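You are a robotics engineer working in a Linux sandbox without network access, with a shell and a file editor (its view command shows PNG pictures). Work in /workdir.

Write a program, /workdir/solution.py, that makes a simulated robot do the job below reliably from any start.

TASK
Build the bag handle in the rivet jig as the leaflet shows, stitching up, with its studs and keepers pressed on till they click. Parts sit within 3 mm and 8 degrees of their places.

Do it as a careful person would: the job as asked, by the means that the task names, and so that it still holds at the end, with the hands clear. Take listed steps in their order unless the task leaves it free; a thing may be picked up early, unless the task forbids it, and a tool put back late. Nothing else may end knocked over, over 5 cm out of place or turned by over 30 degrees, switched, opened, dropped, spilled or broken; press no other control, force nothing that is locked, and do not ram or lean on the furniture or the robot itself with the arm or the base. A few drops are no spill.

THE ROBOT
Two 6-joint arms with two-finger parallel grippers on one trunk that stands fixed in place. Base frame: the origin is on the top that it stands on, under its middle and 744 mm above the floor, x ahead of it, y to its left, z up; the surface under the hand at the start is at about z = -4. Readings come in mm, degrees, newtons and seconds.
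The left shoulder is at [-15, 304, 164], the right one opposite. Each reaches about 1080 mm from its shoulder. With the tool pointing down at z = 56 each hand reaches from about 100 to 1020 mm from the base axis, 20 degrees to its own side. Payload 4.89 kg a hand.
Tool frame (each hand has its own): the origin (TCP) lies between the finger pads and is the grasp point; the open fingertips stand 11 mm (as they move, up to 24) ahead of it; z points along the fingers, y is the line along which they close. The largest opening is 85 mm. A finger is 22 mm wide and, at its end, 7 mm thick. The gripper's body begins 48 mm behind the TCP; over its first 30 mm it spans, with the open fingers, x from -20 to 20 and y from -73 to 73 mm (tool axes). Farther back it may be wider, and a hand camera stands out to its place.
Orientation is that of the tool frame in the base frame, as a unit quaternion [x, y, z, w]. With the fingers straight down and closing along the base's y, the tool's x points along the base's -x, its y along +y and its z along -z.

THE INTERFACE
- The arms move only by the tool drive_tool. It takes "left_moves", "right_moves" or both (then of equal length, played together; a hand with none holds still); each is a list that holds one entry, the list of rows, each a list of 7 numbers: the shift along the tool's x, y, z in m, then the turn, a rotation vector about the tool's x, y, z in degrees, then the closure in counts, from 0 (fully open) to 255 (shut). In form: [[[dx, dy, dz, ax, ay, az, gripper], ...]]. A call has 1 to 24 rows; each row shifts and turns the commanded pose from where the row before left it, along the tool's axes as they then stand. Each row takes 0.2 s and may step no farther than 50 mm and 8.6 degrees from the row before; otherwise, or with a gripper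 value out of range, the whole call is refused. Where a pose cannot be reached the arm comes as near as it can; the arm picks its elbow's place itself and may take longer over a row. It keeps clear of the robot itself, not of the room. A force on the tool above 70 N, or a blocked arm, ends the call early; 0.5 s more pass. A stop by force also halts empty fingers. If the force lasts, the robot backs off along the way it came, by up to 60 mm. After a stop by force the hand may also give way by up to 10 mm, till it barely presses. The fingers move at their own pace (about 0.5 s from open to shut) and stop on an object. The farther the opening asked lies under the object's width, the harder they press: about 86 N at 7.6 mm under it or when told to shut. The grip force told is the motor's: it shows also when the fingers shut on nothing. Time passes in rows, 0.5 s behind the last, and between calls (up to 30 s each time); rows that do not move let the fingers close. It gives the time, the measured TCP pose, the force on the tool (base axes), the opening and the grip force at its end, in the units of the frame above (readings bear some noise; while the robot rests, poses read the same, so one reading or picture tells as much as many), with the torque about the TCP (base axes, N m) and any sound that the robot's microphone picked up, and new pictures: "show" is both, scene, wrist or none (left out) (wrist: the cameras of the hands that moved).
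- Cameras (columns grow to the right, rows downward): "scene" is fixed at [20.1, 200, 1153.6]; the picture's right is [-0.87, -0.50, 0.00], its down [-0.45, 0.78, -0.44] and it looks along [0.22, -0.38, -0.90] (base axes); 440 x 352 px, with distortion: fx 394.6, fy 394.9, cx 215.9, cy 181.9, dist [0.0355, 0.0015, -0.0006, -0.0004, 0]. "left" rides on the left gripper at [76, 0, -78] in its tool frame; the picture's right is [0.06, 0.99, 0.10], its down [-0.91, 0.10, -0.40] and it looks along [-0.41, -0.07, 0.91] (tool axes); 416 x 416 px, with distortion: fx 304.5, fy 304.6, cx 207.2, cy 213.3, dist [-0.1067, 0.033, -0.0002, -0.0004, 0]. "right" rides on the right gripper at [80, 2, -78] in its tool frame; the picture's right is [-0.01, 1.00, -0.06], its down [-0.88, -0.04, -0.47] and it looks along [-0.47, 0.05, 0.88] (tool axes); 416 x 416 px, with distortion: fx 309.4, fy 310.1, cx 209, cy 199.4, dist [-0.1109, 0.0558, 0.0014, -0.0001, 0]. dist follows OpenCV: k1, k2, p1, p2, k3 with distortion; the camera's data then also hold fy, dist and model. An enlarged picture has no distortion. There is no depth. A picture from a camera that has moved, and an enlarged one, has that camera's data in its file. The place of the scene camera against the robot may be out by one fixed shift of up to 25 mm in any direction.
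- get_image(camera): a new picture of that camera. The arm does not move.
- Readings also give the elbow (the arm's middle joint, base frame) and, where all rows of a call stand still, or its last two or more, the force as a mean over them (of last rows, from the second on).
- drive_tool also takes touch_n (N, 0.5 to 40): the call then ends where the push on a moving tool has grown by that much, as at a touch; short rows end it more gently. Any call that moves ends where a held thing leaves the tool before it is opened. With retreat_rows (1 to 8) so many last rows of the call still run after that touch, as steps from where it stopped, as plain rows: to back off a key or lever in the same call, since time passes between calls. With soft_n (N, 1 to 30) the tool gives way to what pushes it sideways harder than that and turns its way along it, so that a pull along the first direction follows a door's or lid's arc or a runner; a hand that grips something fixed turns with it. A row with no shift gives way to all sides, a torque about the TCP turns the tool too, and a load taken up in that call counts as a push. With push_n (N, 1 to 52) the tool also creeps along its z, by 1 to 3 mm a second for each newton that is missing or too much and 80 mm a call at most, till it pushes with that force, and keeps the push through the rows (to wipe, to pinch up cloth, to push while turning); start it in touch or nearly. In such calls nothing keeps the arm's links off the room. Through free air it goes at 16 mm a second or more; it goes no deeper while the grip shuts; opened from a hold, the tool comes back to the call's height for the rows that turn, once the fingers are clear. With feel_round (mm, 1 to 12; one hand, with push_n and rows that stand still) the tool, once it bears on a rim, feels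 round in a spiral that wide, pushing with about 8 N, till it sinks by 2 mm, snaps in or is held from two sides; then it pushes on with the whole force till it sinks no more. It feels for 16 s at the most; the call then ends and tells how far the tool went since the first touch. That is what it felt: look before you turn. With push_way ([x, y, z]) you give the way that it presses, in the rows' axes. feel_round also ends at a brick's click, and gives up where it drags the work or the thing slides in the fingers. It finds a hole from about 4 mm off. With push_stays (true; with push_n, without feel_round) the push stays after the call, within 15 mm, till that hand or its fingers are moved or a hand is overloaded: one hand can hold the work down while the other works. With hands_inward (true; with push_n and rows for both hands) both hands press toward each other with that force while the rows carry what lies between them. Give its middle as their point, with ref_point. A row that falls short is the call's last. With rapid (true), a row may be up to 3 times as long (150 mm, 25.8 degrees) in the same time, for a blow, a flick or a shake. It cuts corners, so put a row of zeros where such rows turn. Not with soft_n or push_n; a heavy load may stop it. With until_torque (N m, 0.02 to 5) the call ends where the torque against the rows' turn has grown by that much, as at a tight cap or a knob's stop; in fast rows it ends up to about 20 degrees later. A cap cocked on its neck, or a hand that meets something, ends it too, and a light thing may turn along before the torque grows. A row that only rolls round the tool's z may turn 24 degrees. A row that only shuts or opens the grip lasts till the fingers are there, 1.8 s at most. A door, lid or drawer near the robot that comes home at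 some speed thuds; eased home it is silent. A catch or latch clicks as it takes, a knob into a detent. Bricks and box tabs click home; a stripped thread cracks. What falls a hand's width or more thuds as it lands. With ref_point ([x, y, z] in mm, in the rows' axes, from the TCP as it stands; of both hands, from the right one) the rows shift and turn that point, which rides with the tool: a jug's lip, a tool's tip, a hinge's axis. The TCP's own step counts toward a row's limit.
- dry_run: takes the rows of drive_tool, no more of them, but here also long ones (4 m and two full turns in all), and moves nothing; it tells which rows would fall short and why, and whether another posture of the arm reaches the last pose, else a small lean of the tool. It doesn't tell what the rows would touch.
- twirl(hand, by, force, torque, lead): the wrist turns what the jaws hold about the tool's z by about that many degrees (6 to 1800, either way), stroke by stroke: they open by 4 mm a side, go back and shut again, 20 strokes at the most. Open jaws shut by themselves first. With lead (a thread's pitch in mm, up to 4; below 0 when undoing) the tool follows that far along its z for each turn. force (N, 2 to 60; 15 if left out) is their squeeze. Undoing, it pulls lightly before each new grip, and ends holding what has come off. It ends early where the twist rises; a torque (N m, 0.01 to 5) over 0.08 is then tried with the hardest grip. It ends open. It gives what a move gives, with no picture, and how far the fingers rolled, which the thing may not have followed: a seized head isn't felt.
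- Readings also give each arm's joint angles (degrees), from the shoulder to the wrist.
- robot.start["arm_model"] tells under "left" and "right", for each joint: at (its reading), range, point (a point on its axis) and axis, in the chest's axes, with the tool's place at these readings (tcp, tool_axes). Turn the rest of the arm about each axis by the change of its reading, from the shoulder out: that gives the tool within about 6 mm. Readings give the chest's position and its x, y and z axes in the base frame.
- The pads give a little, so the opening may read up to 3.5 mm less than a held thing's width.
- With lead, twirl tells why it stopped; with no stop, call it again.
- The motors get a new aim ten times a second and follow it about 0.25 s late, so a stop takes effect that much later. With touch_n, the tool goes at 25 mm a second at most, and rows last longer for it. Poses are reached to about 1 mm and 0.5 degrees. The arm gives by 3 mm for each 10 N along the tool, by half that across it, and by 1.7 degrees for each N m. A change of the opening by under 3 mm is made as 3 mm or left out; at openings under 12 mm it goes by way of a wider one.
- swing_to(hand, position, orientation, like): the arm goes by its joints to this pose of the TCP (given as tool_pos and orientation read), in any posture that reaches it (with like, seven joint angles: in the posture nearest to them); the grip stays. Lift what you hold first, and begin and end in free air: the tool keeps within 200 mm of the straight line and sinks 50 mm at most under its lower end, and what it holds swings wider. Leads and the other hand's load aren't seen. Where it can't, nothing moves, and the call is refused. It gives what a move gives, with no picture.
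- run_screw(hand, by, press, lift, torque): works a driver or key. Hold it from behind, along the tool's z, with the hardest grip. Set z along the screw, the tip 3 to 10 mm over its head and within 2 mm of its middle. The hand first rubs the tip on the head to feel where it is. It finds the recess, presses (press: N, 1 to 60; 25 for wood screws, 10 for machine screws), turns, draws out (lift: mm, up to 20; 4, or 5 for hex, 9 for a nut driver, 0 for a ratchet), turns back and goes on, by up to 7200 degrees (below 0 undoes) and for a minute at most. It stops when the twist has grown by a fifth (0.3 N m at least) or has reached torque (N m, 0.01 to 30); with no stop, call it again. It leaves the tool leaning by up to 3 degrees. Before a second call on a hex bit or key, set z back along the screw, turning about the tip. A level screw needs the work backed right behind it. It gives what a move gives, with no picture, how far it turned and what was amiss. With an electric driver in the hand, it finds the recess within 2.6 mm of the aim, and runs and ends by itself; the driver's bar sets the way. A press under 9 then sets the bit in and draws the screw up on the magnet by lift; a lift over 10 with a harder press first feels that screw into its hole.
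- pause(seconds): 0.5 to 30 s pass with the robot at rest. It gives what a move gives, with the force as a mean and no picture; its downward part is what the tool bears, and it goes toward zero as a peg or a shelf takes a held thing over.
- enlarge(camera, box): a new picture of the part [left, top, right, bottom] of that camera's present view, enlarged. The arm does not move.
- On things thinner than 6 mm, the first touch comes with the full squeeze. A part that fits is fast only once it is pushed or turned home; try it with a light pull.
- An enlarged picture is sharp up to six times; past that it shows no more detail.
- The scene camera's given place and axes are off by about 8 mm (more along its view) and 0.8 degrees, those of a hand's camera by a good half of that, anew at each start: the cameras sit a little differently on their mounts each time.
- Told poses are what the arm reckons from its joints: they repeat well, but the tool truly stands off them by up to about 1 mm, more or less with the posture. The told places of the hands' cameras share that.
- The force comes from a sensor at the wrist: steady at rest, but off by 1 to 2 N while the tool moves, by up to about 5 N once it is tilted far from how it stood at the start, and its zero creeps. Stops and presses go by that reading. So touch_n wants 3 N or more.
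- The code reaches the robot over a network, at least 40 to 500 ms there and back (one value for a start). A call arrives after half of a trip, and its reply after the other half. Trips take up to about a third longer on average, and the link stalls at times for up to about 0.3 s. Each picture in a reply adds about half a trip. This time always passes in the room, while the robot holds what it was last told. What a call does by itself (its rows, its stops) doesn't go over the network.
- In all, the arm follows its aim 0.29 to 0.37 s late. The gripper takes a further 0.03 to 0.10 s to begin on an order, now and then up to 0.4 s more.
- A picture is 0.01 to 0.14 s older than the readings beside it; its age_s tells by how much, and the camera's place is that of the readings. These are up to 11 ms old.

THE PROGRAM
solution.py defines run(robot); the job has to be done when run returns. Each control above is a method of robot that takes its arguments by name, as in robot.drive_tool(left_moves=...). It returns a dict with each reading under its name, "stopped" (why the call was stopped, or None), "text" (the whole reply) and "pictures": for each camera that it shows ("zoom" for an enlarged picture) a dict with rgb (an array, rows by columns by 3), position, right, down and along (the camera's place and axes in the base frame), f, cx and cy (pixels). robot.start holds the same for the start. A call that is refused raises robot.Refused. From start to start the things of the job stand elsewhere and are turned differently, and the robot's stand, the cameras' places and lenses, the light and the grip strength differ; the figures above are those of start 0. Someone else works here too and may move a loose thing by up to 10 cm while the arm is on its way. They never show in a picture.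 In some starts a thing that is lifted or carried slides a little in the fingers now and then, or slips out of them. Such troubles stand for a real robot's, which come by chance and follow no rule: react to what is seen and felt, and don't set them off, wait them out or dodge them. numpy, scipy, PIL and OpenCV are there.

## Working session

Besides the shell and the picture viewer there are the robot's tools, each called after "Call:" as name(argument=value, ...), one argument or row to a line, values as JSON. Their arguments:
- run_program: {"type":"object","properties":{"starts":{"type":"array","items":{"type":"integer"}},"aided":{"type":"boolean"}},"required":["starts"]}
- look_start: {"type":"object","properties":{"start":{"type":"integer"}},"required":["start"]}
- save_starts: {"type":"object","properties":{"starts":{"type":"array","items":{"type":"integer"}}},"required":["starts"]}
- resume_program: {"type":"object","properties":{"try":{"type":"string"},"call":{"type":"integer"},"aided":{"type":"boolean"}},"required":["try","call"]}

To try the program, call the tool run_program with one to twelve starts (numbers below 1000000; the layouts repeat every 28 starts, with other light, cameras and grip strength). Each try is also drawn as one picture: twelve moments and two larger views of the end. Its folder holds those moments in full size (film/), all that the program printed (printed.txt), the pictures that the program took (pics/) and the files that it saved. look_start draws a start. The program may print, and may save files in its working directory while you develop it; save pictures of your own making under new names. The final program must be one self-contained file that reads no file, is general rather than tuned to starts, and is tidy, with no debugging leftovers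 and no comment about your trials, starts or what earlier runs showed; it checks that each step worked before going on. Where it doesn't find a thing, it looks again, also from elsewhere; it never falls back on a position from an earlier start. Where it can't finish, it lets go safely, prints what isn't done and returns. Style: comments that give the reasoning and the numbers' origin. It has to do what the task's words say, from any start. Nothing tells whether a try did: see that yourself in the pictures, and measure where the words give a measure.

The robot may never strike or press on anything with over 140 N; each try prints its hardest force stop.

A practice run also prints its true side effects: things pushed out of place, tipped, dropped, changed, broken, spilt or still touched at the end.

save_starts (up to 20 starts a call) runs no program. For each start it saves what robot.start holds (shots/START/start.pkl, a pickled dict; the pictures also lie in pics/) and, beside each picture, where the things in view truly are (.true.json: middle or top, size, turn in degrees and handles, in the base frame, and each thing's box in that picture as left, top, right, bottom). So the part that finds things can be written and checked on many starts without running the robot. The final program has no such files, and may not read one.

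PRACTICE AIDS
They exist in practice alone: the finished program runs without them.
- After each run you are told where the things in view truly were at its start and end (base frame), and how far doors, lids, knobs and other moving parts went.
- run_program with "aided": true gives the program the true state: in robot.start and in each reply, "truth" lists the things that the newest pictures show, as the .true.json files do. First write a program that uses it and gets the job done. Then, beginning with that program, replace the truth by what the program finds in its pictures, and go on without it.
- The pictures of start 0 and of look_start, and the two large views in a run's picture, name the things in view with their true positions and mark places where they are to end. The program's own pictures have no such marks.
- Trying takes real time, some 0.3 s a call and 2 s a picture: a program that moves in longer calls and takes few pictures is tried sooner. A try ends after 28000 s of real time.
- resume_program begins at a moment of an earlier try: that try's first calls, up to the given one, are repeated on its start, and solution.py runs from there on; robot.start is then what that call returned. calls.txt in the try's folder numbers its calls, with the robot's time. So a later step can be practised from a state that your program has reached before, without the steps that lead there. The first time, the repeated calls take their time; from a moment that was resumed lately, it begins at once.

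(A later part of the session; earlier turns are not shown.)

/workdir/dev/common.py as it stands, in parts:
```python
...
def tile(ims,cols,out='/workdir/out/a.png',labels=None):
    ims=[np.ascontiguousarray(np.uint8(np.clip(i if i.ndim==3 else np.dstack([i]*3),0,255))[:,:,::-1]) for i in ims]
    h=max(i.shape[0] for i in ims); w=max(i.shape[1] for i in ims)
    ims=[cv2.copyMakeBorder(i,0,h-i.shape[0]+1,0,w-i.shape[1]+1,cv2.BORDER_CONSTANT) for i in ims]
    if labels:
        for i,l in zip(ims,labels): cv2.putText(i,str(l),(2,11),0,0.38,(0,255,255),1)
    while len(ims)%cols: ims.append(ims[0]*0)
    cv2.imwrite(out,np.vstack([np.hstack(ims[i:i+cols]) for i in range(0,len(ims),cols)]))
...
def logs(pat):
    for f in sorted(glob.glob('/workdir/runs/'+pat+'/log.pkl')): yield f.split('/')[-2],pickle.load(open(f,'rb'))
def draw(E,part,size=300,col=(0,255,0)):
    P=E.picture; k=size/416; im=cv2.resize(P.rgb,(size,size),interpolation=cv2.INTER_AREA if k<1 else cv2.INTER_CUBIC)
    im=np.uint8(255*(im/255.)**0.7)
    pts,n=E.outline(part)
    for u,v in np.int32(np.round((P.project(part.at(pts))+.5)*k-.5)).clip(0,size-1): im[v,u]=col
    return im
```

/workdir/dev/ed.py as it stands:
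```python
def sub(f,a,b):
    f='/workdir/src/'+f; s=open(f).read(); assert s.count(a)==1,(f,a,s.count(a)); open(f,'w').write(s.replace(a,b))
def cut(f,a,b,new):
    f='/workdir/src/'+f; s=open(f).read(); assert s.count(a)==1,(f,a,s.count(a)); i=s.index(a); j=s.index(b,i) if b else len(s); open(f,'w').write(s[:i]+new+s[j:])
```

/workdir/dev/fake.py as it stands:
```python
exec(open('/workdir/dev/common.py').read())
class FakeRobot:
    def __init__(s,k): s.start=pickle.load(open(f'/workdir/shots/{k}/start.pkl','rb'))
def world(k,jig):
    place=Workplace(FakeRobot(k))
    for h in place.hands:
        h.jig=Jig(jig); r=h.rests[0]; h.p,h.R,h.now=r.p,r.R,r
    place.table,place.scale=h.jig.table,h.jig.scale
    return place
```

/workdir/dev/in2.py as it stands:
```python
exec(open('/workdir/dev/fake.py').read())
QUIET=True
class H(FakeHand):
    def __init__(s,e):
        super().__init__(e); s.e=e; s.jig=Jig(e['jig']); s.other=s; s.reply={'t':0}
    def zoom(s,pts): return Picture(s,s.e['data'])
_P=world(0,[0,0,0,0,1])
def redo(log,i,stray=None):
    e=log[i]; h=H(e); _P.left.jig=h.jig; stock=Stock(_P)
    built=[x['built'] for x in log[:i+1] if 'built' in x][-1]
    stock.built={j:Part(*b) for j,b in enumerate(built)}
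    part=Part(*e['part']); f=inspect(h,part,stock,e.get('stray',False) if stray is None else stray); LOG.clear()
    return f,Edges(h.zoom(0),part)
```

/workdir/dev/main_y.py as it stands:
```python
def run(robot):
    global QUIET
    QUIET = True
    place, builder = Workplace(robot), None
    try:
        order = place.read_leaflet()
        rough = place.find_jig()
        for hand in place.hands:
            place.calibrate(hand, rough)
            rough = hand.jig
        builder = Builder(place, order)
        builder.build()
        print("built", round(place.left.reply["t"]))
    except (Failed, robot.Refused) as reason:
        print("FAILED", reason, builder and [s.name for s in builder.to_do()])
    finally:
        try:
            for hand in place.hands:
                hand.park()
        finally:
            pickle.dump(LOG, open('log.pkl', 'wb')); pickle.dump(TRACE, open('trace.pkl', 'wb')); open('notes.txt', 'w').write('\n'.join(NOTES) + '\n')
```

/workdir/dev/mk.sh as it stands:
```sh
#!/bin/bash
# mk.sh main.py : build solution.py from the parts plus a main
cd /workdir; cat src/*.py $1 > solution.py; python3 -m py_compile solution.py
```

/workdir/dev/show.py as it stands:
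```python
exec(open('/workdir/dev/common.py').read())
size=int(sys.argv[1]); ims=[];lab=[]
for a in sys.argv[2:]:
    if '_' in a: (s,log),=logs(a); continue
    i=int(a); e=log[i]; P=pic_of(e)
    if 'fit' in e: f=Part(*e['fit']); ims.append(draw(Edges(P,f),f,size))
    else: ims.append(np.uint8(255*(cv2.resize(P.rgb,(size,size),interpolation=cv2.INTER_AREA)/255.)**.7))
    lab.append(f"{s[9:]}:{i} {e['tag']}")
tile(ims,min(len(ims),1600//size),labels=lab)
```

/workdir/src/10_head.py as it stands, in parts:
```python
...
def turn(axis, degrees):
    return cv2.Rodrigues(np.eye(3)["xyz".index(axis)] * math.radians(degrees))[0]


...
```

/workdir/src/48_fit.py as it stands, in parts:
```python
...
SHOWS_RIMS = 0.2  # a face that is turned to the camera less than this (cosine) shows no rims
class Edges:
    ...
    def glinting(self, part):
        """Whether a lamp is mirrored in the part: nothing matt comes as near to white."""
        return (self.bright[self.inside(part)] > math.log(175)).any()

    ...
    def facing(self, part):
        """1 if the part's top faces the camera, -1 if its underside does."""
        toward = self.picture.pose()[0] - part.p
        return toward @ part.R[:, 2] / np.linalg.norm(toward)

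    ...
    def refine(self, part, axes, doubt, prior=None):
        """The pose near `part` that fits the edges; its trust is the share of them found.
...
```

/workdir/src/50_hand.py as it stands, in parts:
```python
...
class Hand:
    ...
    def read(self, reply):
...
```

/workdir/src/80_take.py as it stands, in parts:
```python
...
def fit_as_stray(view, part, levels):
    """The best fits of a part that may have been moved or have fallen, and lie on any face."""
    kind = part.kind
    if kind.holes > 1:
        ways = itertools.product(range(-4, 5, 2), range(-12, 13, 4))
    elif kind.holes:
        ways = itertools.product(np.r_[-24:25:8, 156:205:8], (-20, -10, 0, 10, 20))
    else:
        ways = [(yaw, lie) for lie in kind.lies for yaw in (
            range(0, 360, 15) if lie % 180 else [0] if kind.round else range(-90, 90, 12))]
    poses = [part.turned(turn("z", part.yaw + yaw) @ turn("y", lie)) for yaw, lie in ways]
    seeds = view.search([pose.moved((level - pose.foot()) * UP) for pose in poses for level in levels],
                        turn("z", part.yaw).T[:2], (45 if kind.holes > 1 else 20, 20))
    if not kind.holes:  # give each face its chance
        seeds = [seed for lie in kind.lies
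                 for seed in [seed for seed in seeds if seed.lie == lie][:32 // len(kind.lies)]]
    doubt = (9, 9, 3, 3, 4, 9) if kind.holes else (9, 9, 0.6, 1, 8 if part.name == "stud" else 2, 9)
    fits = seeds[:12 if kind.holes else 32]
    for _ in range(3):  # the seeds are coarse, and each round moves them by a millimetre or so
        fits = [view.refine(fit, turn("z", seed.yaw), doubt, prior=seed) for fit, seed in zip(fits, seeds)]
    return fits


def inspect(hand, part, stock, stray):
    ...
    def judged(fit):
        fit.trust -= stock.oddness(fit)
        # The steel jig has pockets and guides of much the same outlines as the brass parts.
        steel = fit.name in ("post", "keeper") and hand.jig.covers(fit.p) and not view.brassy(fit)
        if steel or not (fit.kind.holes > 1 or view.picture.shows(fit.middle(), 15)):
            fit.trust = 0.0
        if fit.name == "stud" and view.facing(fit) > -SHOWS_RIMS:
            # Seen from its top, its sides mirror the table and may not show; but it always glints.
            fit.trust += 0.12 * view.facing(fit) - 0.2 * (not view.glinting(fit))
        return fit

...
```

```bash
cd /workdir && cat > /tmp/e.py <<'EOF'
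exec(open('/workdir/dev/ed.py').read())
cut('80_take.py','        if fit.name == "stud" and','        return fit','''        # A stud's sides mirror the table and may not show. The surer signs are the rims of its
        # base, which make up a third of its edges, or else the glint on its dome.
        if fit.name == "stud" and view.facing(fit) < -SHOWS_RIMS:
            fit.trust += fit.trust - 2 / 3
        elif fit.name == "stud":
            fit.trust += 0.1 * (not fit.lie) - 0.2 * (not view.glinting(fit))
''')
cut('80_take.py','    doubt = (9, 9, 3, 3, 4, 9)','    return fits','''
    def fitted(seed):
        rolled = 8 if seed.name == "stud" and seed.lie else 1
        doubt, fit = (9, 9, 3, 3, 4, 9) if kind.holes else (9, 9, 0.6, 1, rolled, 9), seed
        for _ in range(4):  # the seeds are coarse, and each round moves them by a millimetre or so
            fit = view.refine(fit, turn("z", seed.yaw), doubt, prior=seed)
        return fit

''')
sub('80_take.py','    return fits','    return map(fitted, seeds[:12 if kind.holes else 32])')
EOF
python3 /tmp/e.py; cat > dev/studs4.py <<'EOF'
exec(open('/workdir/dev/in2.py').read())
from multiprocessing import Pool
cv2.setNumThreads(1)
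LOGS=dict(logs('02[16]*'))
J=[('021_start6',i) for i in (198,199,200,202,203,204,205,206,207,208,209,210,211,212,214,217,222,223,224,266,267)]+[('021_start10',115),('026_start26',157),('021_start27',85)]
def job(j):
    t=time.time(); f,E=redo(LOGS[j[0]],j[1],True)
    return draw(E,f,245),f'{j[1]} sl {f.slant:.0f} tr {f.trust:.2f} {time.time()-t:.1f}s'
with Pool(2) as p: R=p.map(job,J)
tile([r[0] for r in R],6,labels=[r[1] for r in R]); print([r[1] for r in R])
EOF
OMP_NUM_THREADS=1 OPENBLAS_NUM_THREADS=1 python3 dev/studs4.py
```

```text
['198 sl 153 tr 1.13 2.4s', '199 sl 152 tr 0.99 3.7s', '200 sl 152 tr 0.89 3.1s', '202 sl 153 tr 1.16 3.9s', '203 sl 0 tr 0.74 3.2s', '204 sl 148 tr 1.28 3.5s', '205 sl 160 tr 1.33 2.4s', '206 sl 121 tr 1.28 2.4s', '207 sl 121 tr 1.09 2.4s', '208 sl 152 tr 1.01 2.4s', '209 sl 153 tr 0.95 2.5s', '210 sl 126 tr 0.82 2.4s', '211 sl 130 tr 0.63 2.4s', '212 sl 120 tr 0.78 2.4s', '214 sl 118 tr 0.79 2.3s', '217 sl 122 tr 1.12 2.4s', '222 sl 141 tr 0.24 3.2s', '223 sl 121 tr 1.17 3.9s', '224 sl 108 tr 0.68 3.4s', '266 sl 123 tr 1.16 3.5s', '267 sl 122 tr 1.20 4.1s', '115 sl 0 tr 0.88 2.4s', '157 sl 0 tr 0.81 2.4s', '85 sl 0 tr 0.64 2.6s']
```

```bash
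cd /workdir && dev/mk.sh dev/main_y.py
```

```text
(no output)
```

Call:
run_program(
  starts=[0,1,9,14,15,17,18,19,20,21,22,23],
)

```text
start 0: the program ran to its end; ended at 898 s after 623 calls; force stops 0; side effects: none; picture: runs/033_start0/film.png
truly, at the start (base frame, mm): beige lining strip middle [420.0, 214.0, 17.0], turned 50.0 degrees; red core strip middle [346.0, 316.0, 17.0], turned -127.0 degrees; stitched black top strip middle [384.0, 266.0, 17.0], turned -137.0 degrees; brown ring tab middle [317.0, -383.0, 15.0], turned -98.0 degrees; brown ring tab middle [379.0, -392.0, 15.0], turned -98.0 degrees; brass rivet post middle [468.0, -329.0, 5.0], turned -49.0 degrees; brass rivet post middle [407.0, -88.0, 5.0], turned -83.0 degrees; brass keeper middle [390.0, -241.0, 2.0], turned -147.0 degrees; brass keeper middle [304.0, -513.0, 2.0], turned -131.0 degrees; silver dome stud middle [195.0, -86.0, 2.0], turned -107.0 degrees; silver dome stud middle [367.0, 110.0, 2.0], turned -179.0 degrees; silver dome stud middle [126.0, -282.0, 2.0], turned 79.0 degrees; silver dome stud middle [512.0, -419.0, 2.0], turned 68.0 degrees; silver dome stud middle [478.0, -237.0, 2.0], turned 97.0 degrees; leaflet middle [637.0, -40.0, 119.0], turned -89.0 degrees; tab rest middle [348.0, -385.0, 4.0], turned -98.0 degrees
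truly, at the end (base frame, mm): stitched black top strip middle [310.0, -70.0, 27.0], turned -90.0 degrees; brown ring tab middle [311.0, -213.0, 23.0], turned -90.0 degrees; brown ring tab middle [310.0, 71.0, 23.0], turned 90.0 degrees; brass rivet post middle [310.0, -126.0, 25.0], turned 113.0 degrees; brass rivet post middle [310.0, -192.0, 25.0], turned -142.0 degrees; brass keeper middle [310.0, -158.0, 25.0], turned -90.0 degrees; brass keeper middle [310.0, 19.0, 25.0], turned -90.0 degrees; silver dome stud middle [310.0, -192.0, 36.0], turned 159.0 degrees; silver dome stud middle [310.0, 51.0, 36.0], turned 177.0 degrees; silver dome stud middle [310.0, -126.0, 36.0], turned 110.0 degrees; silver dome stud middle [310.0, -15.0, 36.0], turned 137.0 degrees; silver dome stud middle [310.0, -71.0, 36.0], turned 86.0 degrees; tab rest middle [349.0, -377.0, 4.0], turned -98.0 degrees; leather rest middle [382.0, 266.0, 5.0], turned -55.0 degrees
Trying again: the rivet post slipped out of the fingers.
Trying again: the rivet post was not gripped as planned.
Trying again: the rivet post slipped out of the fingers.
built 866

start 1: the program ran to its end; ended at 820 s after 539 calls; force stops 0; side effects: none; picture: runs/033_start1/film.png
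truly, at the start (base frame, mm): stitched black top strip middle [231.0, 293.0, 12.0], turned -159.0 degrees; red core strip middle [209.0, 345.0, 12.0], turned -162.0 degrees; beige lining strip middle [249.0, 229.0, 12.0], turned 13.0 degrees; brown ring tab middle [311.0, -393.0, 12.0], turned -64.0 degrees; brown ring tab middle [367.0, -355.0, 12.0], turned -63.0 degrees; brass rivet post middle [385.0, -91.0, 2.0], turned -113.0 degrees; brass rivet post middle [414.0, -452.0, 2.0], turned -13.0 degrees; brass rivet post middle [279.0, -551.0, 2.0], turned 115.0 degrees; brass rivet post middle [613.0, -335.0, 2.0], turned -150.0 degrees; brass keeper middle [335.0, 115.0, -2.0], turned 4.0 degrees; brass keeper middle [557.0, -408.0, -2.0], turned 5.0 degrees; silver dome stud middle [359.0, -152.0, -1.0], turned -131.0 degrees; silver dome stud middle [422.0, -230.0, -1.0], turned 172.0 degrees; silver dome stud middle [541.0, -309.0, -1.0], turned 142.0 degrees; silver dome stud middle [463.0, -111.0, -1.0], turned 56.0 degrees; silver dome stud middle [495.0, -289.0, -1.0], turned -72.0 degrees
truly, at the end (base frame, mm): stitched black top strip middle [282.0, -66.0, 17.0], turned 102.0 degrees; red core strip middle [282.0, -66.0, 21.0], turned 102.0 degrees; beige lining strip middle [282.0, -66.0, 24.0], turned -78.0 degrees; brown ring tab middle [252.0, 79.0, 21.0], turned 102.0 degrees; brown ring tab middle [312.0, -210.0, 21.0], turned -78.0 degrees; brass keeper middle [301.0, -156.0, 23.0], turned -78.0 degrees; brass keeper middle [263.0, 24.0, 23.0], turned 102.0 degrees; silver dome stud middle [294.0, -123.0, 33.0], turned -140.0 degrees; silver dome stud middle [282.0, -66.0, 33.0], turned -162.0 degrees; silver dome stud middle [271.0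, -9.0, 33.0], turned -177.0 degrees; silver dome stud middle [308.0, -190.0, 33.0], turned 112.0 degrees; silver dome stud middle [257.0, 58.0, 33.0], turned -51.0 degrees; tab rest middle [338.0, -367.0, 1.0], turned -63.0 degrees; leather rest middle [229.0, 289.0, 1.0], turned -72.0 degrees
Trying again: the rivet post was not gripped as planned.
built 650

start 9: the program ran to its end; ended at 791 s after 520 calls; force stops 0; side effects: none; picture: runs/033_start9/film.png
truly, at the start (base frame, mm): beige lining strip middle [488.0, 324.0, 11.0], turned -176.0 degrees; red core strip middle [484.0, 394.0, 11.0], turned 8.0 degrees; stitched black top strip middle [484.0, 268.0, 11.0], turned -180.0 degrees; brown ring tab middle [93.0, -138.0, 10.0], turned -135.0 degrees; brown ring tab middle [137.0, -181.0, 10.0], turned -135.0 degrees; brass rivet post middle [378.0, -208.0, 1.0], turned -129.0 degrees; brass keeper middle [291.0, -254.0, -3.0], turned 48.0 degrees; brass keeper middle [233.0, 85.0, -3.0], turned 11.0 degrees; silver dome stud middle [404.0, 123.0, -2.0], turned 9.0 degrees; silver dome stud middle [279.0, -194.0, -2.0], turned 52.0 degrees; silver dome stud middle [453.0, 47.0, -2.0], turned 176.0 degrees; silver dome stud middle [411.0, -279.0, -2.0], turned 8.0 degrees; leather rest middle [487.0, 328.0, 0.0], turned -90.0 degrees; leaflet middle [630.0, -35.0, 115.0], turned -93.0 degrees
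truly, at the end (base frame, mm): beige lining strip middle [282.0, 35.0, 16.0], turned 78.0 degrees; red core strip middle [282.0, 36.0, 20.0], turned -102.0 degrees; stitched black top strip middle [282.0, 36.0, 24.0], turned -102.0 degrees; brown ring tab middle [250.0, -111.0, 20.0], turned -102.0 degrees; brown ring tab middle [314.0, 183.0, 20.0], turned 78.0 degrees; brass rivet post middle [270.0, -21.0, 21.0], turned -91.0 degrees; brass rivet post middle [282.0, 36.0, 21.0], turned 94.0 degrees; brass rivet post middle [309.0, 161.0, 21.0], turned 159.0 degrees; brass rivet post middle [254.0, -89.0, 21.0], turned -45.0 degrees; brass keeper middle [302.0, 128.0, 22.0], turned 78.0 degrees; brass keeper middle [262.0, -55.0, 22.0], turned -102.0 degrees; silver dome stud middle [254.0, -89.0, 33.0], turned 2.0 degrees; silver dome stud middle [309.0, 161.0, 33.0], turned -10.0 degrees; silver dome stud middle [282.0, 36.0, 33.0], turned 75.0 degrees; silver dome stud middle [294.0, 93.0, 33.0], turned -171.0 degrees; silver dome stud middle [270.0, -21.0, 33.0], turned 40.0 degrees
built 783

start 14: the program ran to its end; ended at 560 s after 297 calls; force stops 0; side effects: none; picture: runs/033_start14/film.png
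truly, at the start (base frame, mm): stitched black top strip middle [272.0, 288.0, 16.0], turned -180.0 degrees; red core strip middle [273.0, 406.0, 16.0], turned 12.0 degrees; beige lining strip middle [272.0, 344.0, 16.0], turned -175.0 degrees; brown ring tab middle [401.0, -244.0, 17.0], turned -70.0 degrees; brown ring tab middle [456.0, -223.0, 17.0], turned -70.0 degrees; brass rivet post middle [268.0, -375.0, 7.0], turned -141.0 degrees; brass rivet post middle [426.0, 23.0, 7.0], turned 106.0 degrees; brass rivet post middle [319.0, -293.0, 7.0], turned 151.0 degrees; brass rivet post middle [389.0, -330.0, 7.0], turned -142.0 degrees; brass rivet post middle [547.0, -166.0, 7.0], turned -160.0 degrees; brass keeper middle [225.0, -326.0, 3.0], turned 70.0 degrees; brass keeper middle [382.0, -83.0, 3.0], turned -124.0 degrees; silver dome stud middle [360.0, 39.0, 4.0], turned -109.0 degrees; silver dome stud middle [357.0, -480.0, 4.0], turned -89.0 degrees; silver dome stud middle [434.0, 80.0, 4.0], turned -13.0 degrees; silver dome stud middle [340.0, 15.0, 4.0], turned -127.0 degrees
truly, at the end (base frame, mm): stitched black top strip middle [272.0, 288.0, 16.0], turned -180.0 degrees; beige lining strip middle [272.0, 344.0, 16.0], turned -175.0 degrees; brown ring tab middle [401.0, -244.0, 17.0], turned -70.0 degrees; brown ring tab middle [456.0, -223.0, 17.0], turned -70.0 degrees; brass rivet post middle [263.0, -432.0, 7.0], turned -140.0 degrees; brass rivet post middle [426.0, 23.0, 7.0], turned 106.0 degrees; brass rivet post middle [305.0, -122.0, 27.0], turned -165.0 degrees; brass rivet post middle [389.0, -330.0, 7.0], turned -142.0 degrees; brass rivet post middle [288.0, -56.0, 27.0], turned -131.0 degrees; brass keeper middle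 [225.0, -326.0, 3.0], turned 70.0 degrees; brass keeper middle [382.0, -83.0, 3.0], turned -124.0 degrees; silver dome stud middle [360.0, 39.0, 4.0], turned -109.0 degrees; silver dome stud middle [357.0, -480.0, 4.0], turned -89.0 degrees; silver dome stud middle [106.0, 12.0, 4.0], turned 87.0 degrees; silver dome stud middle [434.0, 80.0, 4.0], turned -13.0 degrees; silver dome stud middle [340.0, 15.0, 4.0], turned -127.0 degrees
Trying again: the rivet post was not gripped as planned.
Trying again: the rivet post cannot be brought to the jig in this grip.
Trying again: the rivet post cannot be brought to the jig in this grip.
Trying again: the rivet post cannot be brought to the jig in this grip.
Trying again: the rivet post cannot be brought to the jig in this grip.
Trying again: the rivet post cannot be brought to the jig in this grip.
Trying again: the rivet post cannot be brought to the jig in this grip.
Trying again: the rivet post cannot be brought to the jig in this grip.
Trying again: the rivet post cannot be brought to the jig in this grip.
FAILED the rivet post cannot be brought to the jig in this grip ['post', 'post', 'post', 'black', 'core', 'tab', 'tab', 'beige', 'stud', 'stud', 'stud', 'stud', 'stud', 'keeper', 'keeper']

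start 15: the program ran to its end; ended at 963 s after 596 calls; force stops 0; side effects: none; picture: runs/033_start15/film.png
truly, at the start (base frame, mm): stitched black top strip middle [300.0, 418.0, 14.0], turned -180.0 degrees; red core strip middle [288.0, 472.0, 14.0], turned -176.0 degrees; beige lining strip middle [316.0, 362.0, 14.0], turned 0.0 degrees; brown ring tab middle [215.0, -207.0, 14.0], turned -88.0 degrees; brown ring tab middle [281.0, -219.0, 14.0], turned -100.0 degrees; brass rivet post middle [475.0, -226.0, 4.0], turned 158.0 degrees; silver dome stud middle [441.0, -355.0, 1.0], turned 163.0 degrees; leaflet middle [552.0, 117.0, 134.0], turned -79.0 degrees
truly, at the end (base frame, mm): stitched black top strip middle [202.0, 88.0, 19.0], turned -75.0 degrees; beige lining strip middle [202.0, 89.0, 26.0], turned 105.0 degrees; brown ring tab middle [166.0, 229.0, 23.0], turned 105.0 degrees; brown ring tab middle [239.0, -54.0, 23.0], turned -75.0 degrees; brass rivet post middle [171.0, 209.0, 24.0], turned 162.0 degrees; brass rivet post middle [203.0, 88.0, 24.0], turned 58.0 degrees; brass rivet post middle [188.0, 143.0, 24.0], turned -175.0 degrees; brass rivet post middle [217.0, 33.0, 24.0], turned -81.0 degrees; brass keeper middle [179.0, 177.0, 25.0], turned -75.0 degrees; silver dome stud middle [171.0, 209.0, 35.0], turned -97.0 degrees; silver dome stud middle [203.0, 88.0, 35.0], turned 171.0 degrees; silver dome stud middle [234.0, -32.0, 35.0], turned 125.0 degrees; leather rest middle [301.0, 417.0, 3.0], turned -73.0 degrees; tab rest middle [250.0, -204.0, 3.0], turned -89.0 degrees; leaflet middle [552.0, 117.0, 134.0], turned -79.0 degrees
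Trying again: the dome stud slipped out of the fingers.
Trying again: the dome stud slipped out of the fingers.
Trying again: the keeper slipped out of the fingers.
built 940

start 17: the program ran to its end; ended at 904 s after 542 calls; force stops 0; side effects: none; picture: runs/033_start17/film.png
truly, at the start (base frame, mm): beige lining strip middle [217.0, 172.0, 16.0], turned 46.0 degrees; red core strip middle [145.0, 259.0, 16.0], turned -136.0 degrees; stitched black top strip middle [172.0, 215.0, 16.0], turned -136.0 degrees; brown ring tab middle [368.0, -462.0, 17.0], turned -66.0 degrees; brown ring tab middle [426.0, -437.0, 17.0], turned -66.0 degrees; brass rivet post middle [317.0, -474.0, 7.0], turned -173.0 degrees; brass keeper middle [448.0, -261.0, 3.0], turned 63.0 degrees; brass keeper middle [227.0, -124.0, 3.0], turned -71.0 degrees; silver dome stud middle [228.0, -612.0, 4.0], turned 166.0 degrees; silver dome stud middle [494.0, -519.0, 4.0], turned -22.0 degrees; leaflet middle [640.0, -148.0, 126.0], turned -84.0 degrees
truly, at the end (base frame, mm): beige lining strip middle [305.0, -135.0, 22.0], turned -76.0 degrees; red core strip middle [305.0, -135.0, 26.0], turned 104.0 degrees; stitched black top strip middle [305.0, -135.0, 30.0], turned -76.0 degrees; brown ring tab middle [341.0, -279.0, 26.0], turned -76.0 degrees; brown ring tab middle [269.0, 10.0, 26.0], turned 104.0 degrees; brass keeper middle [283.0, -45.0, 28.0], turned 104.0 degrees; brass keeper middle [328.0, -225.0, 28.0], turned -75.0 degrees; silver dome stud middle [336.0, -259.0, 39.0], turned -33.0 degrees; silver dome stud middle [292.0, -78.0, 39.0], turned 50.0 degrees; tab rest middle [396.0, -447.0, 6.0], turned -66.0 degrees;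 leather rest middle [178.0, 212.0, 6.0], turned -49.0 degrees
built 895

start 18: the program ran to its end; ended at 835 s after 513 calls; force stops 0; side effects: none; picture: runs/033_start18/film.png
truly, at the start (base frame, mm): stitched black top strip middle [129.0, 155.0, 16.0], turned -172.0 degrees; red core strip middle [106.0, 265.0, 16.0], turned -173.0 degrees; beige lining strip middle [118.0, 212.0, 16.0], turned -171.0 degrees; brown ring tab middle [285.0, -471.0, 17.0], turned -64.0 degrees; brown ring tab middle [337.0, -439.0, 17.0], turned -34.0 degrees; brass rivet post middle [457.0, -403.0, 7.0], turned -118.0 degrees; brass rivet post middle [357.0, -85.0, 7.0], turned 110.0 degrees; brass rivet post middle [558.0, -473.0, 7.0], turned -29.0 degrees; brass keeper middle [454.0, -490.0, 3.0], turned -162.0 degrees; silver dome stud middle [375.0, -593.0, 4.0], turned -90.0 degrees; silver dome stud middle [292.0, -609.0, 4.0], turned -20.0 degrees; leaflet middle [581.0, -1.0, 132.0], turned -81.0 degrees
truly, at the end (base frame, mm): red core strip middle [232.0, -117.0, 26.0], turned 102.0 degrees; beige lining strip middle [232.0, -117.0, 30.0], turned 102.0 degrees; brown ring tab middle [201.0, 29.0, 26.0], turned 102.0 degrees; brown ring tab middle [265.0, -264.0, 26.0], turned -78.0 degrees; brass rivet post middle [221.0, -59.0, 27.0], turned 91.0 degrees; brass rivet post middle [206.0, 9.0, 27.0], turned -145.0 degrees; brass rivet post middle [233.0, -116.0, 27.0], turned 1.0 degrees; brass keeper middle [213.0, -25.0, 28.0], turned -78.0 degrees; brass keeper middle [252.0, -208.0, 28.0], turned -78.0 degrees; silver dome stud middle [246.0, -174.0, 39.0], turned -3.0 degrees; silver dome stud middle [221.0, -59.0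, 39.0], turned -158.0 degrees; silver dome stud middle [260.0, -242.0, 39.0], turned 148.0 degrees; silver dome stud middle [206.0, 9.0, 39.0], turned 126.0 degrees; tab rest middle [305.0, -456.0, 6.0], turned -64.0 degrees
built 522

start 19: the program ran to its end; ended at 1028 s after 641 calls; force stops 1, the hardest at 70 N; side effects: none; picture: runs/033_start19/film.png
truly, at the start (base frame, mm): stitched black top strip middle [205.0, 219.0, 18.0], turned 3.0 degrees; beige lining strip middle [197.0, 276.0, 18.0], turned -175.0 degrees; brown ring tab middle [176.0, -282.0, 17.0], turned -106.0 degrees; brown ring tab middle [226.0, -311.0, 17.0], turned -130.0 degrees; brass rivet post middle [380.0, 77.0, 7.0], turned -50.0 degrees; brass rivet post middle [412.0, 27.0, 7.0], turned 77.0 degrees; brass rivet post middle [340.0, -447.0, 7.0], turned 32.0 degrees; brass keeper middle [445.0, -64.0, 3.0], turned -76.0 degrees; brass keeper middle [584.0, -287.0, 3.0], turned 79.0 degrees; silver dome stud middle [403.0, -462.0, 4.0], turned 159.0 degrees; silver dome stud middle [483.0, -219.0, 4.0], turned 80.0 degrees; silver dome stud middle [480.0, -369.0, 4.0], turned 130.0 degrees; leaflet middle [626.0, 18.0, 128.0], turned -78.0 degrees; tab rest middle [206.0, -287.0, 7.0], turned -106.0 degrees
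truly, at the end (base frame, mm): stitched black top strip middle [305.0, -36.0, 21.0], turned -80.0 degrees; beige lining strip middle [305.0, -35.0, 27.0], turned 100.0 degrees; brown ring tab middle [281.0, 98.0, 24.0], turned 100.0 degrees; brown ring tab middle [328.0, -169.0, 24.0], turned -80.0 degrees; brass rivet post middle [296.0, 17.0, 25.0], turned 44.0 degrees; brass rivet post middle [324.0, -150.0, 25.0], turned -24.0 degrees; brass rivet post middle [314.0, -88.0, 25.0], turned 88.0 degrees; brass rivet post middle [305.0, -36.0, 25.0], turned 112.0 degrees; brass keeper middle [319.0, -118.0, 26.0], turned -80.0 degrees; brass keeper middle [290.0, 48.0, 26.0], turned 100.0 degrees; silver dome stud middle [305.0, -36.0, 36.0], turned 52.0 degrees; silver dome stud middle [324.0, -150.0, 36.0], turned -174.0 degrees; silver dome stud middle [285.0, 78.0, 36.0], turned -143.0 degrees; tab rest middle [211.0, -291.0, 7.0], turned -107.0 degrees; leather rest middle [197.0, 276.0, 7.0], turned -82.0 degrees
Trying again: the rivet post slipped out of the fingers.
Trying again: the rivet post slipped out of the fingers.
Trying again: the rivet post could not be got between the fingers.
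built 992

start 20: the program ran to its end; ended at 777 s after 485 calls; force stops 0; side effects: none; picture: runs/033_start20/film.png
truly, at the start (base frame, mm): beige lining strip middle [262.0, 236.0, 13.0], turned -6.0 degrees; red core strip middle [270.0, 366.0, 13.0], turned 0.0 degrees; stitched black top strip middle [267.0, 298.0, 13.0], turned 180.0 degrees; brown ring tab middle [291.0, -439.0, 14.0], turned -53.0 degrees; brown ring tab middle [339.0, -402.0, 14.0], turned -52.0 degrees; brass rivet post middle [502.0, -466.0, 4.0], turned 175.0 degrees; brass rivet post middle [410.0, 29.0, 4.0], turned -79.0 degrees; brass rivet post middle [301.0, -528.0, 4.0], turned 40.0 degrees; brass rivet post middle [525.0, -332.0, 4.0], turned 103.0 degrees; brass keeper middle [583.0, -471.0, 0.0], turned 64.0 degrees; silver dome stud middle [379.0, -33.0, 1.0], turned -180.0 degrees; silver dome stud middle [439.0, -213.0, 1.0], turned 26.0 degrees; silver dome stud middle [461.0, -399.0, 1.0], turned 50.0 degrees; silver dome stud middle [269.0, -484.0, 1.0], turned 137.0 degrees; silver dome stud middle [435.0, -97.0, 1.0], turned -173.0 degrees; leaflet middle [613.0, -8.0, 135.0], turned -76.0 degrees
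truly, at the end (base frame, mm): beige lining strip middle [300.0, -61.0, 18.0], turned -80.0 degrees; red core strip middle [300.0, -60.0, 21.0], turned -80.0 degrees; stitched black top strip middle [300.0, -61.0, 25.0], turned 100.0 degrees; brown ring tab middle [275.0, 80.0, 21.0], turned 100.0 degrees; brown ring tab middle [325.0, -199.0, 21.0], turned -80.0 degrees; brass rivet post middle [309.0, -115.0, 23.0], turned -91.0 degrees; brass rivet post middle [300.0, -60.0, 23.0], turned 155.0 degrees; brass rivet post middle [278.0, 59.0, 23.0], turned 72.0 degrees; brass keeper middle [284.0, 26.0, 24.0], turned 100.0 degrees; brass keeper middle [316.0, -148.0, 24.0], turned 101.0 degrees; silver dome stud middle [278.0, 59.0, 34.0], turned 153.0 degrees; silver dome stud middle [321.0, -179.0, 34.0], turned 153.0 degrees; silver dome stud middle [309.0, -115.0, 34.0], turned 117.0 degrees; silver dome stud middle [290.0, -6.0, 34.0], turned -133.0 degrees; silver dome stud middle [300.0, -60.0, 34.0], turned -175.0 degrees; tab rest middle [313.0, -418.0, 3.0], turned -53.0 degrees
built 482

start 21: the program ran to its end; ended at 887 s after 517 calls; force stops 0; side effects: none; picture: runs/033_start21/film.png
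truly, at the start (base frame, mm): beige lining strip middle [295.0, 310.0, 17.0], turned 19.0 degrees; red core strip middle [286.0, 374.0, 17.0], turned 3.0 degrees; stitched black top strip middle [297.0, 248.0, 17.0], turned -160.0 degrees; brown ring tab middle [275.0, -363.0, 16.0], turned -69.0 degrees; brown ring tab middle [327.0, -328.0, 16.0], turned -63.0 degrees; brass rivet post middle [260.0, -48.0, 7.0], turned -172.0 degrees; brass rivet post middle [460.0, -82.0, 7.0], turned -94.0 degrees; brass rivet post middle [447.0, 6.0, 7.0], turned 130.0 degrees; brass rivet post middle [365.0, -467.0, 7.0], turned 90.0 degrees; brass keeper middle [653.0, -370.0, 3.0], turned -145.0 degrees; brass keeper middle [327.0, -493.0, 3.0], turned -46.0 degrees; silver dome stud middle [513.0, -410.0, 3.0], turned 173.0 degrees; silver dome stud middle [403.0, 26.0, 3.0], turned -88.0 degrees; silver dome stud middle [508.0, -157.0, 3.0], turned 119.0 degrees; silver dome stud middle [498.0, -299.0, 3.0], turned 37.0 degrees; silver dome stud middle [416.0, -374.0, 3.0], turned -120.0 degrees
truly, at the end (base frame, mm): beige lining strip middle [312.0, -37.0, 21.0], turned -85.0 degrees; red core strip middle [313.0, -37.0, 24.0], turned -86.0 degrees; stitched black top strip middle [312.0, -36.0, 28.0], turned 95.0 degrees; brown ring tab middle [301.0, 106.0, 24.0], turned 93.0 degrees; brown ring tab middle [324.0, -178.0, 24.0], turned -85.0 degrees; brass keeper middle [305.0, 52.0, 26.0], turned 95.0 degrees; silver dome stud middle [308.0, 19.0, 37.0], turned -132.0 degrees; silver dome stud middle [312.0, -37.0, 37.0], turned -105.0 degrees; silver dome stud middle [322.0, -158.0, 37.0], turned 93.0 degrees; silver dome stud middle [303.0, 85.0, 37.0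], turned 53.0 degrees; silver dome stud middle [317.0, -92.0, 37.0], turned -60.0 degrees; tab rest middle [298.0, -340.0, 6.0], turned -63.0 degrees; leather rest middle [292.0, 314.0, 6.0], turned -86.0 degrees
built 708

start 22: the program ran to its end; ended at 1905 s after 1005 calls; force stops 1, the hardest at 70 N; side effects: none; picture: runs/033_start22/film.png
truly, at the start (base frame, mm): stitched black top strip middle [235.0, 198.0, 17.0], turned 9.0 degrees; red core strip middle [224.0, 316.0, 17.0], turned -161.0 degrees; beige lining strip middle [226.0, 252.0, 17.0], turned 11.0 degrees; brown ring tab middle [367.0, -497.0, 18.0], turned -41.0 degrees; brown ring tab middle [413.0, -459.0, 18.0], turned -32.0 degrees; brass rivet post middle [488.0, -325.0, 8.0], turned 33.0 degrees; brass rivet post middle [469.0, -145.0, 8.0], turned 136.0 degrees; brass rivet post middle [504.0, -180.0, 8.0], turned -140.0 degrees; brass keeper middle [555.0, -381.0, 4.0], turned -165.0 degrees; silver dome stud middle [430.0, -183.0, 5.0], turned 47.0 degrees; silver dome stud middle [479.0, -587.0, 5.0], turned 45.0 degrees; silver dome stud middle [261.0, -241.0, 5.0], turned -167.0 degrees; tab rest middle [386.0, -472.0, 7.0], turned -41.0 degrees; leaflet middle [655.0, -68.0, 141.0], turned -75.0 degrees
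truly, at the end (base frame, mm): stitched black top strip middle [224.0, 316.0, 17.0], turned 19.0 degrees; red core strip middle [317.0, -135.0, 27.0], turned 101.0 degrees; beige lining strip middle [318.0, -135.0, 32.0], turned -79.0 degrees; brown ring tab middle [291.0, 4.0, 28.0], turned 102.0 degrees; brown ring tab middle [343.0, -271.0, 24.0], turned -80.0 degrees; brass rivet post middle [340.0, -251.0, 26.0], turned -91.0 degrees; brass rivet post middle [293.0, -7.0, 23.0], turned 5.0 degrees; brass rivet post middle [318.0, -135.0, 26.0], turned 112.0 degrees; brass keeper middle [292.0, -665.0, 4.0], turned -149.0 degrees; brass keeper middle [555.0, -381.0, 4.0], turned -165.0 degrees; silver dome stud middle [340.0, -251.0, 37.0], turned 129.0 degrees; silver dome stud middle [328.0, -188.0, 39.0], turned 99.0 degrees; silver dome stud middle [315.0, -619.0, 5.0], turned -139.0 degrees; silver dome stud middle [222.0, -442.0, 5.0], turned -146.0 degrees; silver dome stud middle [471.0, -144.0, 5.0], turned 136.0 degrees; tab rest middle [384.0, -476.0, 7.0], turned -41.0 degrees
Trying again: the rivet post is not seen in its seat.
Trying again: the rivet post does not go into its seat.
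Trying again: the rivet post does not go into its seat.
Trying again: the rivet post does not go into its seat.
Trying again: the rivet post does not go into its seat.
Trying again: the rivet post does not go into its seat.
Trying again: the rivet post does not go into its seat.
Trying again: the rivet post does not go into its seat.
Trying again: the core strip does not go into its seat.
Trying again: the dome stud did not click on.
Trying again: the dome stud does not go into its seat.
Trying again: the dome stud does not go into its seat.
Trying again: the dome stud does not go into its seat.
Trying again: the dome stud does not go into its seat.
Trying again: the dome stud does not go into its seat.
Trying again: the dome stud does not go into its seat.
Trying again: the dome stud does not go into its seat.
Trying again: the dome stud does not go into its seat.
FAILED the dome stud does not go into its seat ['stud', 'stud', 'stud', 'stud', 'keeper', 'keeper']

start 23: the program ran to its end; ended at 1236 s after 786 calls; force stops 0; side effects: none; picture: runs/033_start23/film.png
truly, at the start (base frame, mm): stitched black top strip middle [311.0, 398.0, 12.0], turned -147.0 degrees; red core strip middle [285.0, 447.0, 12.0], turned 37.0 degrees; beige lining strip middle [343.0, 343.0, 12.0], turned 27.0 degrees; brown ring tab middle [218.0, -302.0, 10.0], turned -71.0 degrees; brown ring tab middle [272.0, -287.0, 11.0], turned -86.0 degrees; brass rivet post middle [399.0, 1.0, 0.0], turned -68.0 degrees; brass rivet post middle [416.0, -342.0, 0.0], turned -95.0 degrees; brass keeper middle [510.0, -380.0, -4.0], turned -111.0 degrees; brass keeper middle [458.0, -230.0, -4.0], turned 123.0 degrees; silver dome stud middle [407.0, -74.0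, -3.0], turned 118.0 degrees; silver dome stud middle [328.0, -311.0, -3.0], turned 31.0 degrees; leaflet middle [634.0, 25.0, 123.0], turned -90.0 degrees; tab rest middle [241.0, -286.0, 0.0], turned -86.0 degrees
truly, at the end (base frame, mm): stitched black top strip middle [284.0, 446.0, 12.0], turned -143.0 degrees; red core strip middle [268.0, 27.0, 14.0], turned 91.0 degrees; beige lining strip middle [268.0, 27.0, 22.0], turned -89.0 degrees; brass keeper middle [510.0, -380.0, -4.0], turned -111.0 degrees; brass keeper middle [458.0, -230.0, -4.0], turned 123.0 degrees; silver dome stud middle [400.0, 0.0, -3.0], turned 108.0 degrees; silver dome stud middle [268.0, 27.0, 30.0], turned 84.0 degrees; leather rest middle [315.0, 396.0, 1.0], turned -63.0 degrees; tab rest middle [241.0, -286.0, 0.0], turned -86.0 degrees
Trying again: the core strip does not go into its seat.
Trying again: the core strip does not go into its seat.
Trying again: the ring tab does not go into its seat.
Trying again: the dome stud did not click on.
Trying again: the dome stud did not click on.
Trying again: the dome stud did not click on.
Trying again: the dome stud did not click on.
Trying again: the dome stud does not go into its seat.
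Trying again: the dome stud does not go into its seat.
Trying again: the dome stud does not go into its seat.
Trying again: the dome stud does not go into its seat.
Trying again: the dome stud does not go into its seat.
FAILED the dome stud does not go into its seat ['stud', 'stud', 'stud', 'keeper', 'keeper']
```

```bash
cd /workdir && cat > dev/n.sh <<'EOF'
#!/bin/bash
# n.sh RUN pattern after [before]
grep -v "no way\|^  dry" /workdir/runs/$1/notes.txt | grep -m1 -B${4:-0} -A$3 "$2" | sed -E 's/ +/ /g; s/([0-9]\.[0-9])[0-9]( [-0-9]|\]| \])/\1\2/g; s/\[ /[/g; s/ \]/]/g' | cut -c1-150
EOF
chmod +x dev/n.sh; dev/n.sh 033_start23 "hover black" 22; grep "shade\|^leaflet" runs/033_start23/notes.txt; echo; dev/n.sh 033_start22 "hover black" 18
```

```text
hover black 0.82 [310.6 397.6 9.24] left 0 25 0 (0, 0, 0) t 294.8
inspect 48 black [310.3 397.3 9.43] [-0.3 -0.2 0.19] yaw 0.21 slant 0.0 trust 0.9 0.92 
 grip [0.1 0.4 0.01] w -0.0 19.5 [0.1 -0.3 0.6] [0.2 -0.4 21.7]
held 49 [0.9 -0.0 21.7] [0.7 0.0 0.01] [0.0 -0.3 -0.0] trust 0.7 0.76 w 23.5
held 50 [0.5 -0.5 21.3] [-0.3 -0.5 -0.4] [-0.0 0.31 -0.0] trust 0.7 0.77 w 23.5
 >> 319.8 stopped in row 13 (left hand): touch
PLACE black [-0.3 -0.1 7.94] [0.5 -0.2 1.]
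 >> 330.8 the left tool went since the first touch: [1.0, 1.8, -1.1] | stopped in row 1 (left hand): it sank and bears again, or is held from two side
 felt [0.4 1.72 6.6] [-1.2 -0.1 1.3]
held 51 [0.2 0.0 20.6] [-0.3 0.59 -0.6] [-0. 3.2 -1.4] trust 0.7 0.72 w 24.0
 >> 338.5 stopped in row 13 (left hand): touch
PLACE black [0.7 0.28 6.6] [-0.1 -0.4 -0.5]
 >> 345.0 the left tool went since the first touch: [-0.4, -2.2, 0.1] | stopped in row 1 (left hand): it sank and bears again, or is held from two sid
 felt [0.2 -2.0 4.25] [0.7 0.8 0.9]
held 52 [0.6 -0.5 20.6] [0.4 -0.5 -0.] [0.0 1.39 0.8] trust 0.7 0.75 w 23.5
 >> 353.0 stopped in row 14 (left hand): touch
PLACE black [-0.4 0.36 4.5] [-0.4 -0.5 1.5]
 >> 370.4 the left tool went since the first touch: [-1.1, -1.9, -2.5]
 felt [-1.2 -1.9 1.74] [12.1 4.8 6.3]
check 53 black [-2.7 0.09 0.2] turn 0.4 0.33 trust 0.71
check 54 black [2.3 -0.1 1.57] turn 0.2 0.2 trust 0.68
check 55 black [-0.8 -1.5 1.14] turn 0.8 0.17 trust 0.68
hover core 0.98 [286.0 444.2 9.24] right 0 25 0 (0, 0, 0) t 397.9
shade {3: np.float32(0.7879976), 5: np.float32(0.5059104)}
leaflet [535.51  23.29  -0.4  414.57] 0.96 ('black', 'beige')

hover black 0.81 [240.0 197.5 17.0] left 0 25 0 (0, 0, 0) t 1118.8
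inspect 100 black [234.8 197.5 15.1] [-5.1 -0.0 -1.9] yaw -0.16 slant 0.01 trust 0.9 0.94 
 grip [0.1 -0.0 -0.4] w -0.0 17.5 [-0.6 0.7 1.2] [0.1 -0.0 21.2]
held 101 [0.4 0.15 21.9] [0.2 0.17 0.7] [0.0 0.66 -0.0] trust 0.7 0.79 w 24.5
check 102 post [0.3 0.2 -0.1] turn 0.5 0.54 trust 0.71
check 103 post [0.2 0.11 -0.0] turn 0.2 0.23 trust 0.76
check 104 post [0.4 0.21 -0.2] turn 0.5 0.55 trust 0.73
check 105 post [-0.2 0.3 0.0] turn 0.2 0.2 trust 0.66
check 106 post [0.5 -0.3 0.0] turn 1.9 1.92 trust 0.56
held 107 [0.7 -0.1 22.1] [0.2 -0.2 0.23] [-0.0 0.2 0.0] trust 0.6 0.64 w 24.5
 >> 1159.7 stopped in row 14 (left hand): touch
PLACE black [-0.2 -0.0 6.64] [-0.7 0.8 1.]
 >> 1177.1 the left tool went since the first touch: [-0.8, 1.2, -1.3]
 felt [-1.1 1.51 5.4] [12.9 1. 6.3]
held 108 [0.6 0.0 19.7] [-0.1 0.12 -2.4] [-0.2 8.59 -1.2] trust 0.3 0.72 w 25.2
 >> 1186.0 stopped in row 16 (left hand): touch
PLACE black [-0.2 -0.5 4.49] [-0.5 0.7 1.3]
 >> 1191.3 the left tool went since the first touch: [0.5, 2.7, -0.1] | stopped in row 1 (left hand): it sank and bears again, or is held from two sid
 felt [0.3 2.12 4.3] [-3.1 0. 2.2]
```

```bash
cd /workdir && dev/n.sh 033_start23 "hover black" 0 44 | grep -v "^held\|^inspect"; grep "^calib" runs/033_start23/notes.txt; python3 dev/show.py 390 033_start23 49 50 51 52 53 54 55 58
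```

```text
 grip [-0.1 0.7 0.28] w 0.0 37.0 [-1. -0.5 0.7] [4.4 -0.5 27.8]
PLACE post [0.1 0.03 -0.1] [-0.6 0.2 3.7]
 >> 165.8 the right tool went since the first touch: [-0.6, 0.6, 0.0]
 felt [-0.3 0.73 -0.0] [4.1 -0.5 8.]
check 31 post [0.4 0.23 -0.0] turn 0.5 0.59 trust 0.89
hover post 0.99 [415.0 -341.2 -8.7] right 0 5.8 4 (180, 0, 0) t 173.9
 grip [0.1 -0.0 0.01] w 0.0 36.4 [0. 0.4 1.5] [4.0 0.02 27.5]
PLACE post [0.0 0.57 -0.4] [-0.3 -2.1 2.3]
 >> 195.5 the right tool went since the first touch: [0.9, -1.0, 0.0] | stopped in row 1 (right hand): it sank and bears again, or is held from two si
 felt [0.7 -0.5 -0.2] [-0.3 1.2 1.1]
check 35 post [-0.3 -0.7 -0.2] turn 0.1 0.14 trust 0.74
hover post 0.97 [337.7 53.2 -8.7] right 0 5.8 4 (140, 0, 0) t 201.3
 grip [0.5 -0.1 0.29] w 0.0 36.4 [-0.7 0.7 1.5] [4.4 0.38 27.8]
PLACE post [-0.0 -0.0 -0.2] [-0.3 0.7 2.3]
 >> 221.9 the right tool went since the first touch: [0.8, -0.9, 0.1] | stopped in row 1 (right hand): it sank and bears again, or is held from two si
 felt [0.6 -0.7 -0.1] [-1.2 1.1 1.2]
check 39 post [-0.2 -0.6 -0.2] turn 0.1 0.1 trust 0.77
hover post 0.94 [31.7 -181.4 -8.7] right 0 5.8 4 (160, -8, 0) t 229.4
 grip [0.4 -0.5 -0.0] w 0.0 36.9 [0.2 0.6 1.7] [2.3 0.6 29.3]
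PLACE post [-0.3 0.26 -0.0] [0. -3.2 3.3]
 >> 252.3 the right tool went since the first touch: [1.0, -1.2, 0.1] | stopped in row 1 (right hand): it sank and bears again, or is held from two si
 felt [0.5 -0.9 -0.3] [0.3 1. 1.]
check 43 post [-0.3 -0.8 -0.2] turn 0.4 0.41 trust 0.72
hover post 0.93 [205.4 -182.2 -8.7] right 0 5.8 4 (120, 0, 0) t 259.1
 grip [0.1 0.21 -0.0] w 0.0 36.5 [-0.3 0. 1.6] [4.3 -0.0 27.5]
 >> 275.9 stopped in row 3 (right hand): touch
PLACE post [0. 0.1 7.66] [-0.5 -0.4 1.4]
 >> 279.1 the right tool went since the first touch: [0.2, -1.6, -5.3] | stopped in row 1 (right hand): it sank and bears again, or is held from two s
 felt [0.4 -1.4 2.16] [0. -0.1 1.7]
check 47 post [0.6 -0.1 -0.0] turn 1.3 1.3 trust 0.57
hover black 0.82 [310.6 397.6 9.24] left 0 25 0 (0, 0, 0) t 294.8
calib left 9 27 [ 3.05 -4.4   3.13 -0.54  0.02  0.11] [266.71  26.84  11.59  90.85   0.94] 0.94 miss 0.13 0.21 r 6.98
calib right 9 27 [-0.09 -2.07 -7.93 -0.07  0.25 -0.41] [267.72  26.45  11.93  90.84   0.94] 0.94 miss 0.09 0.29 r 6.97
```

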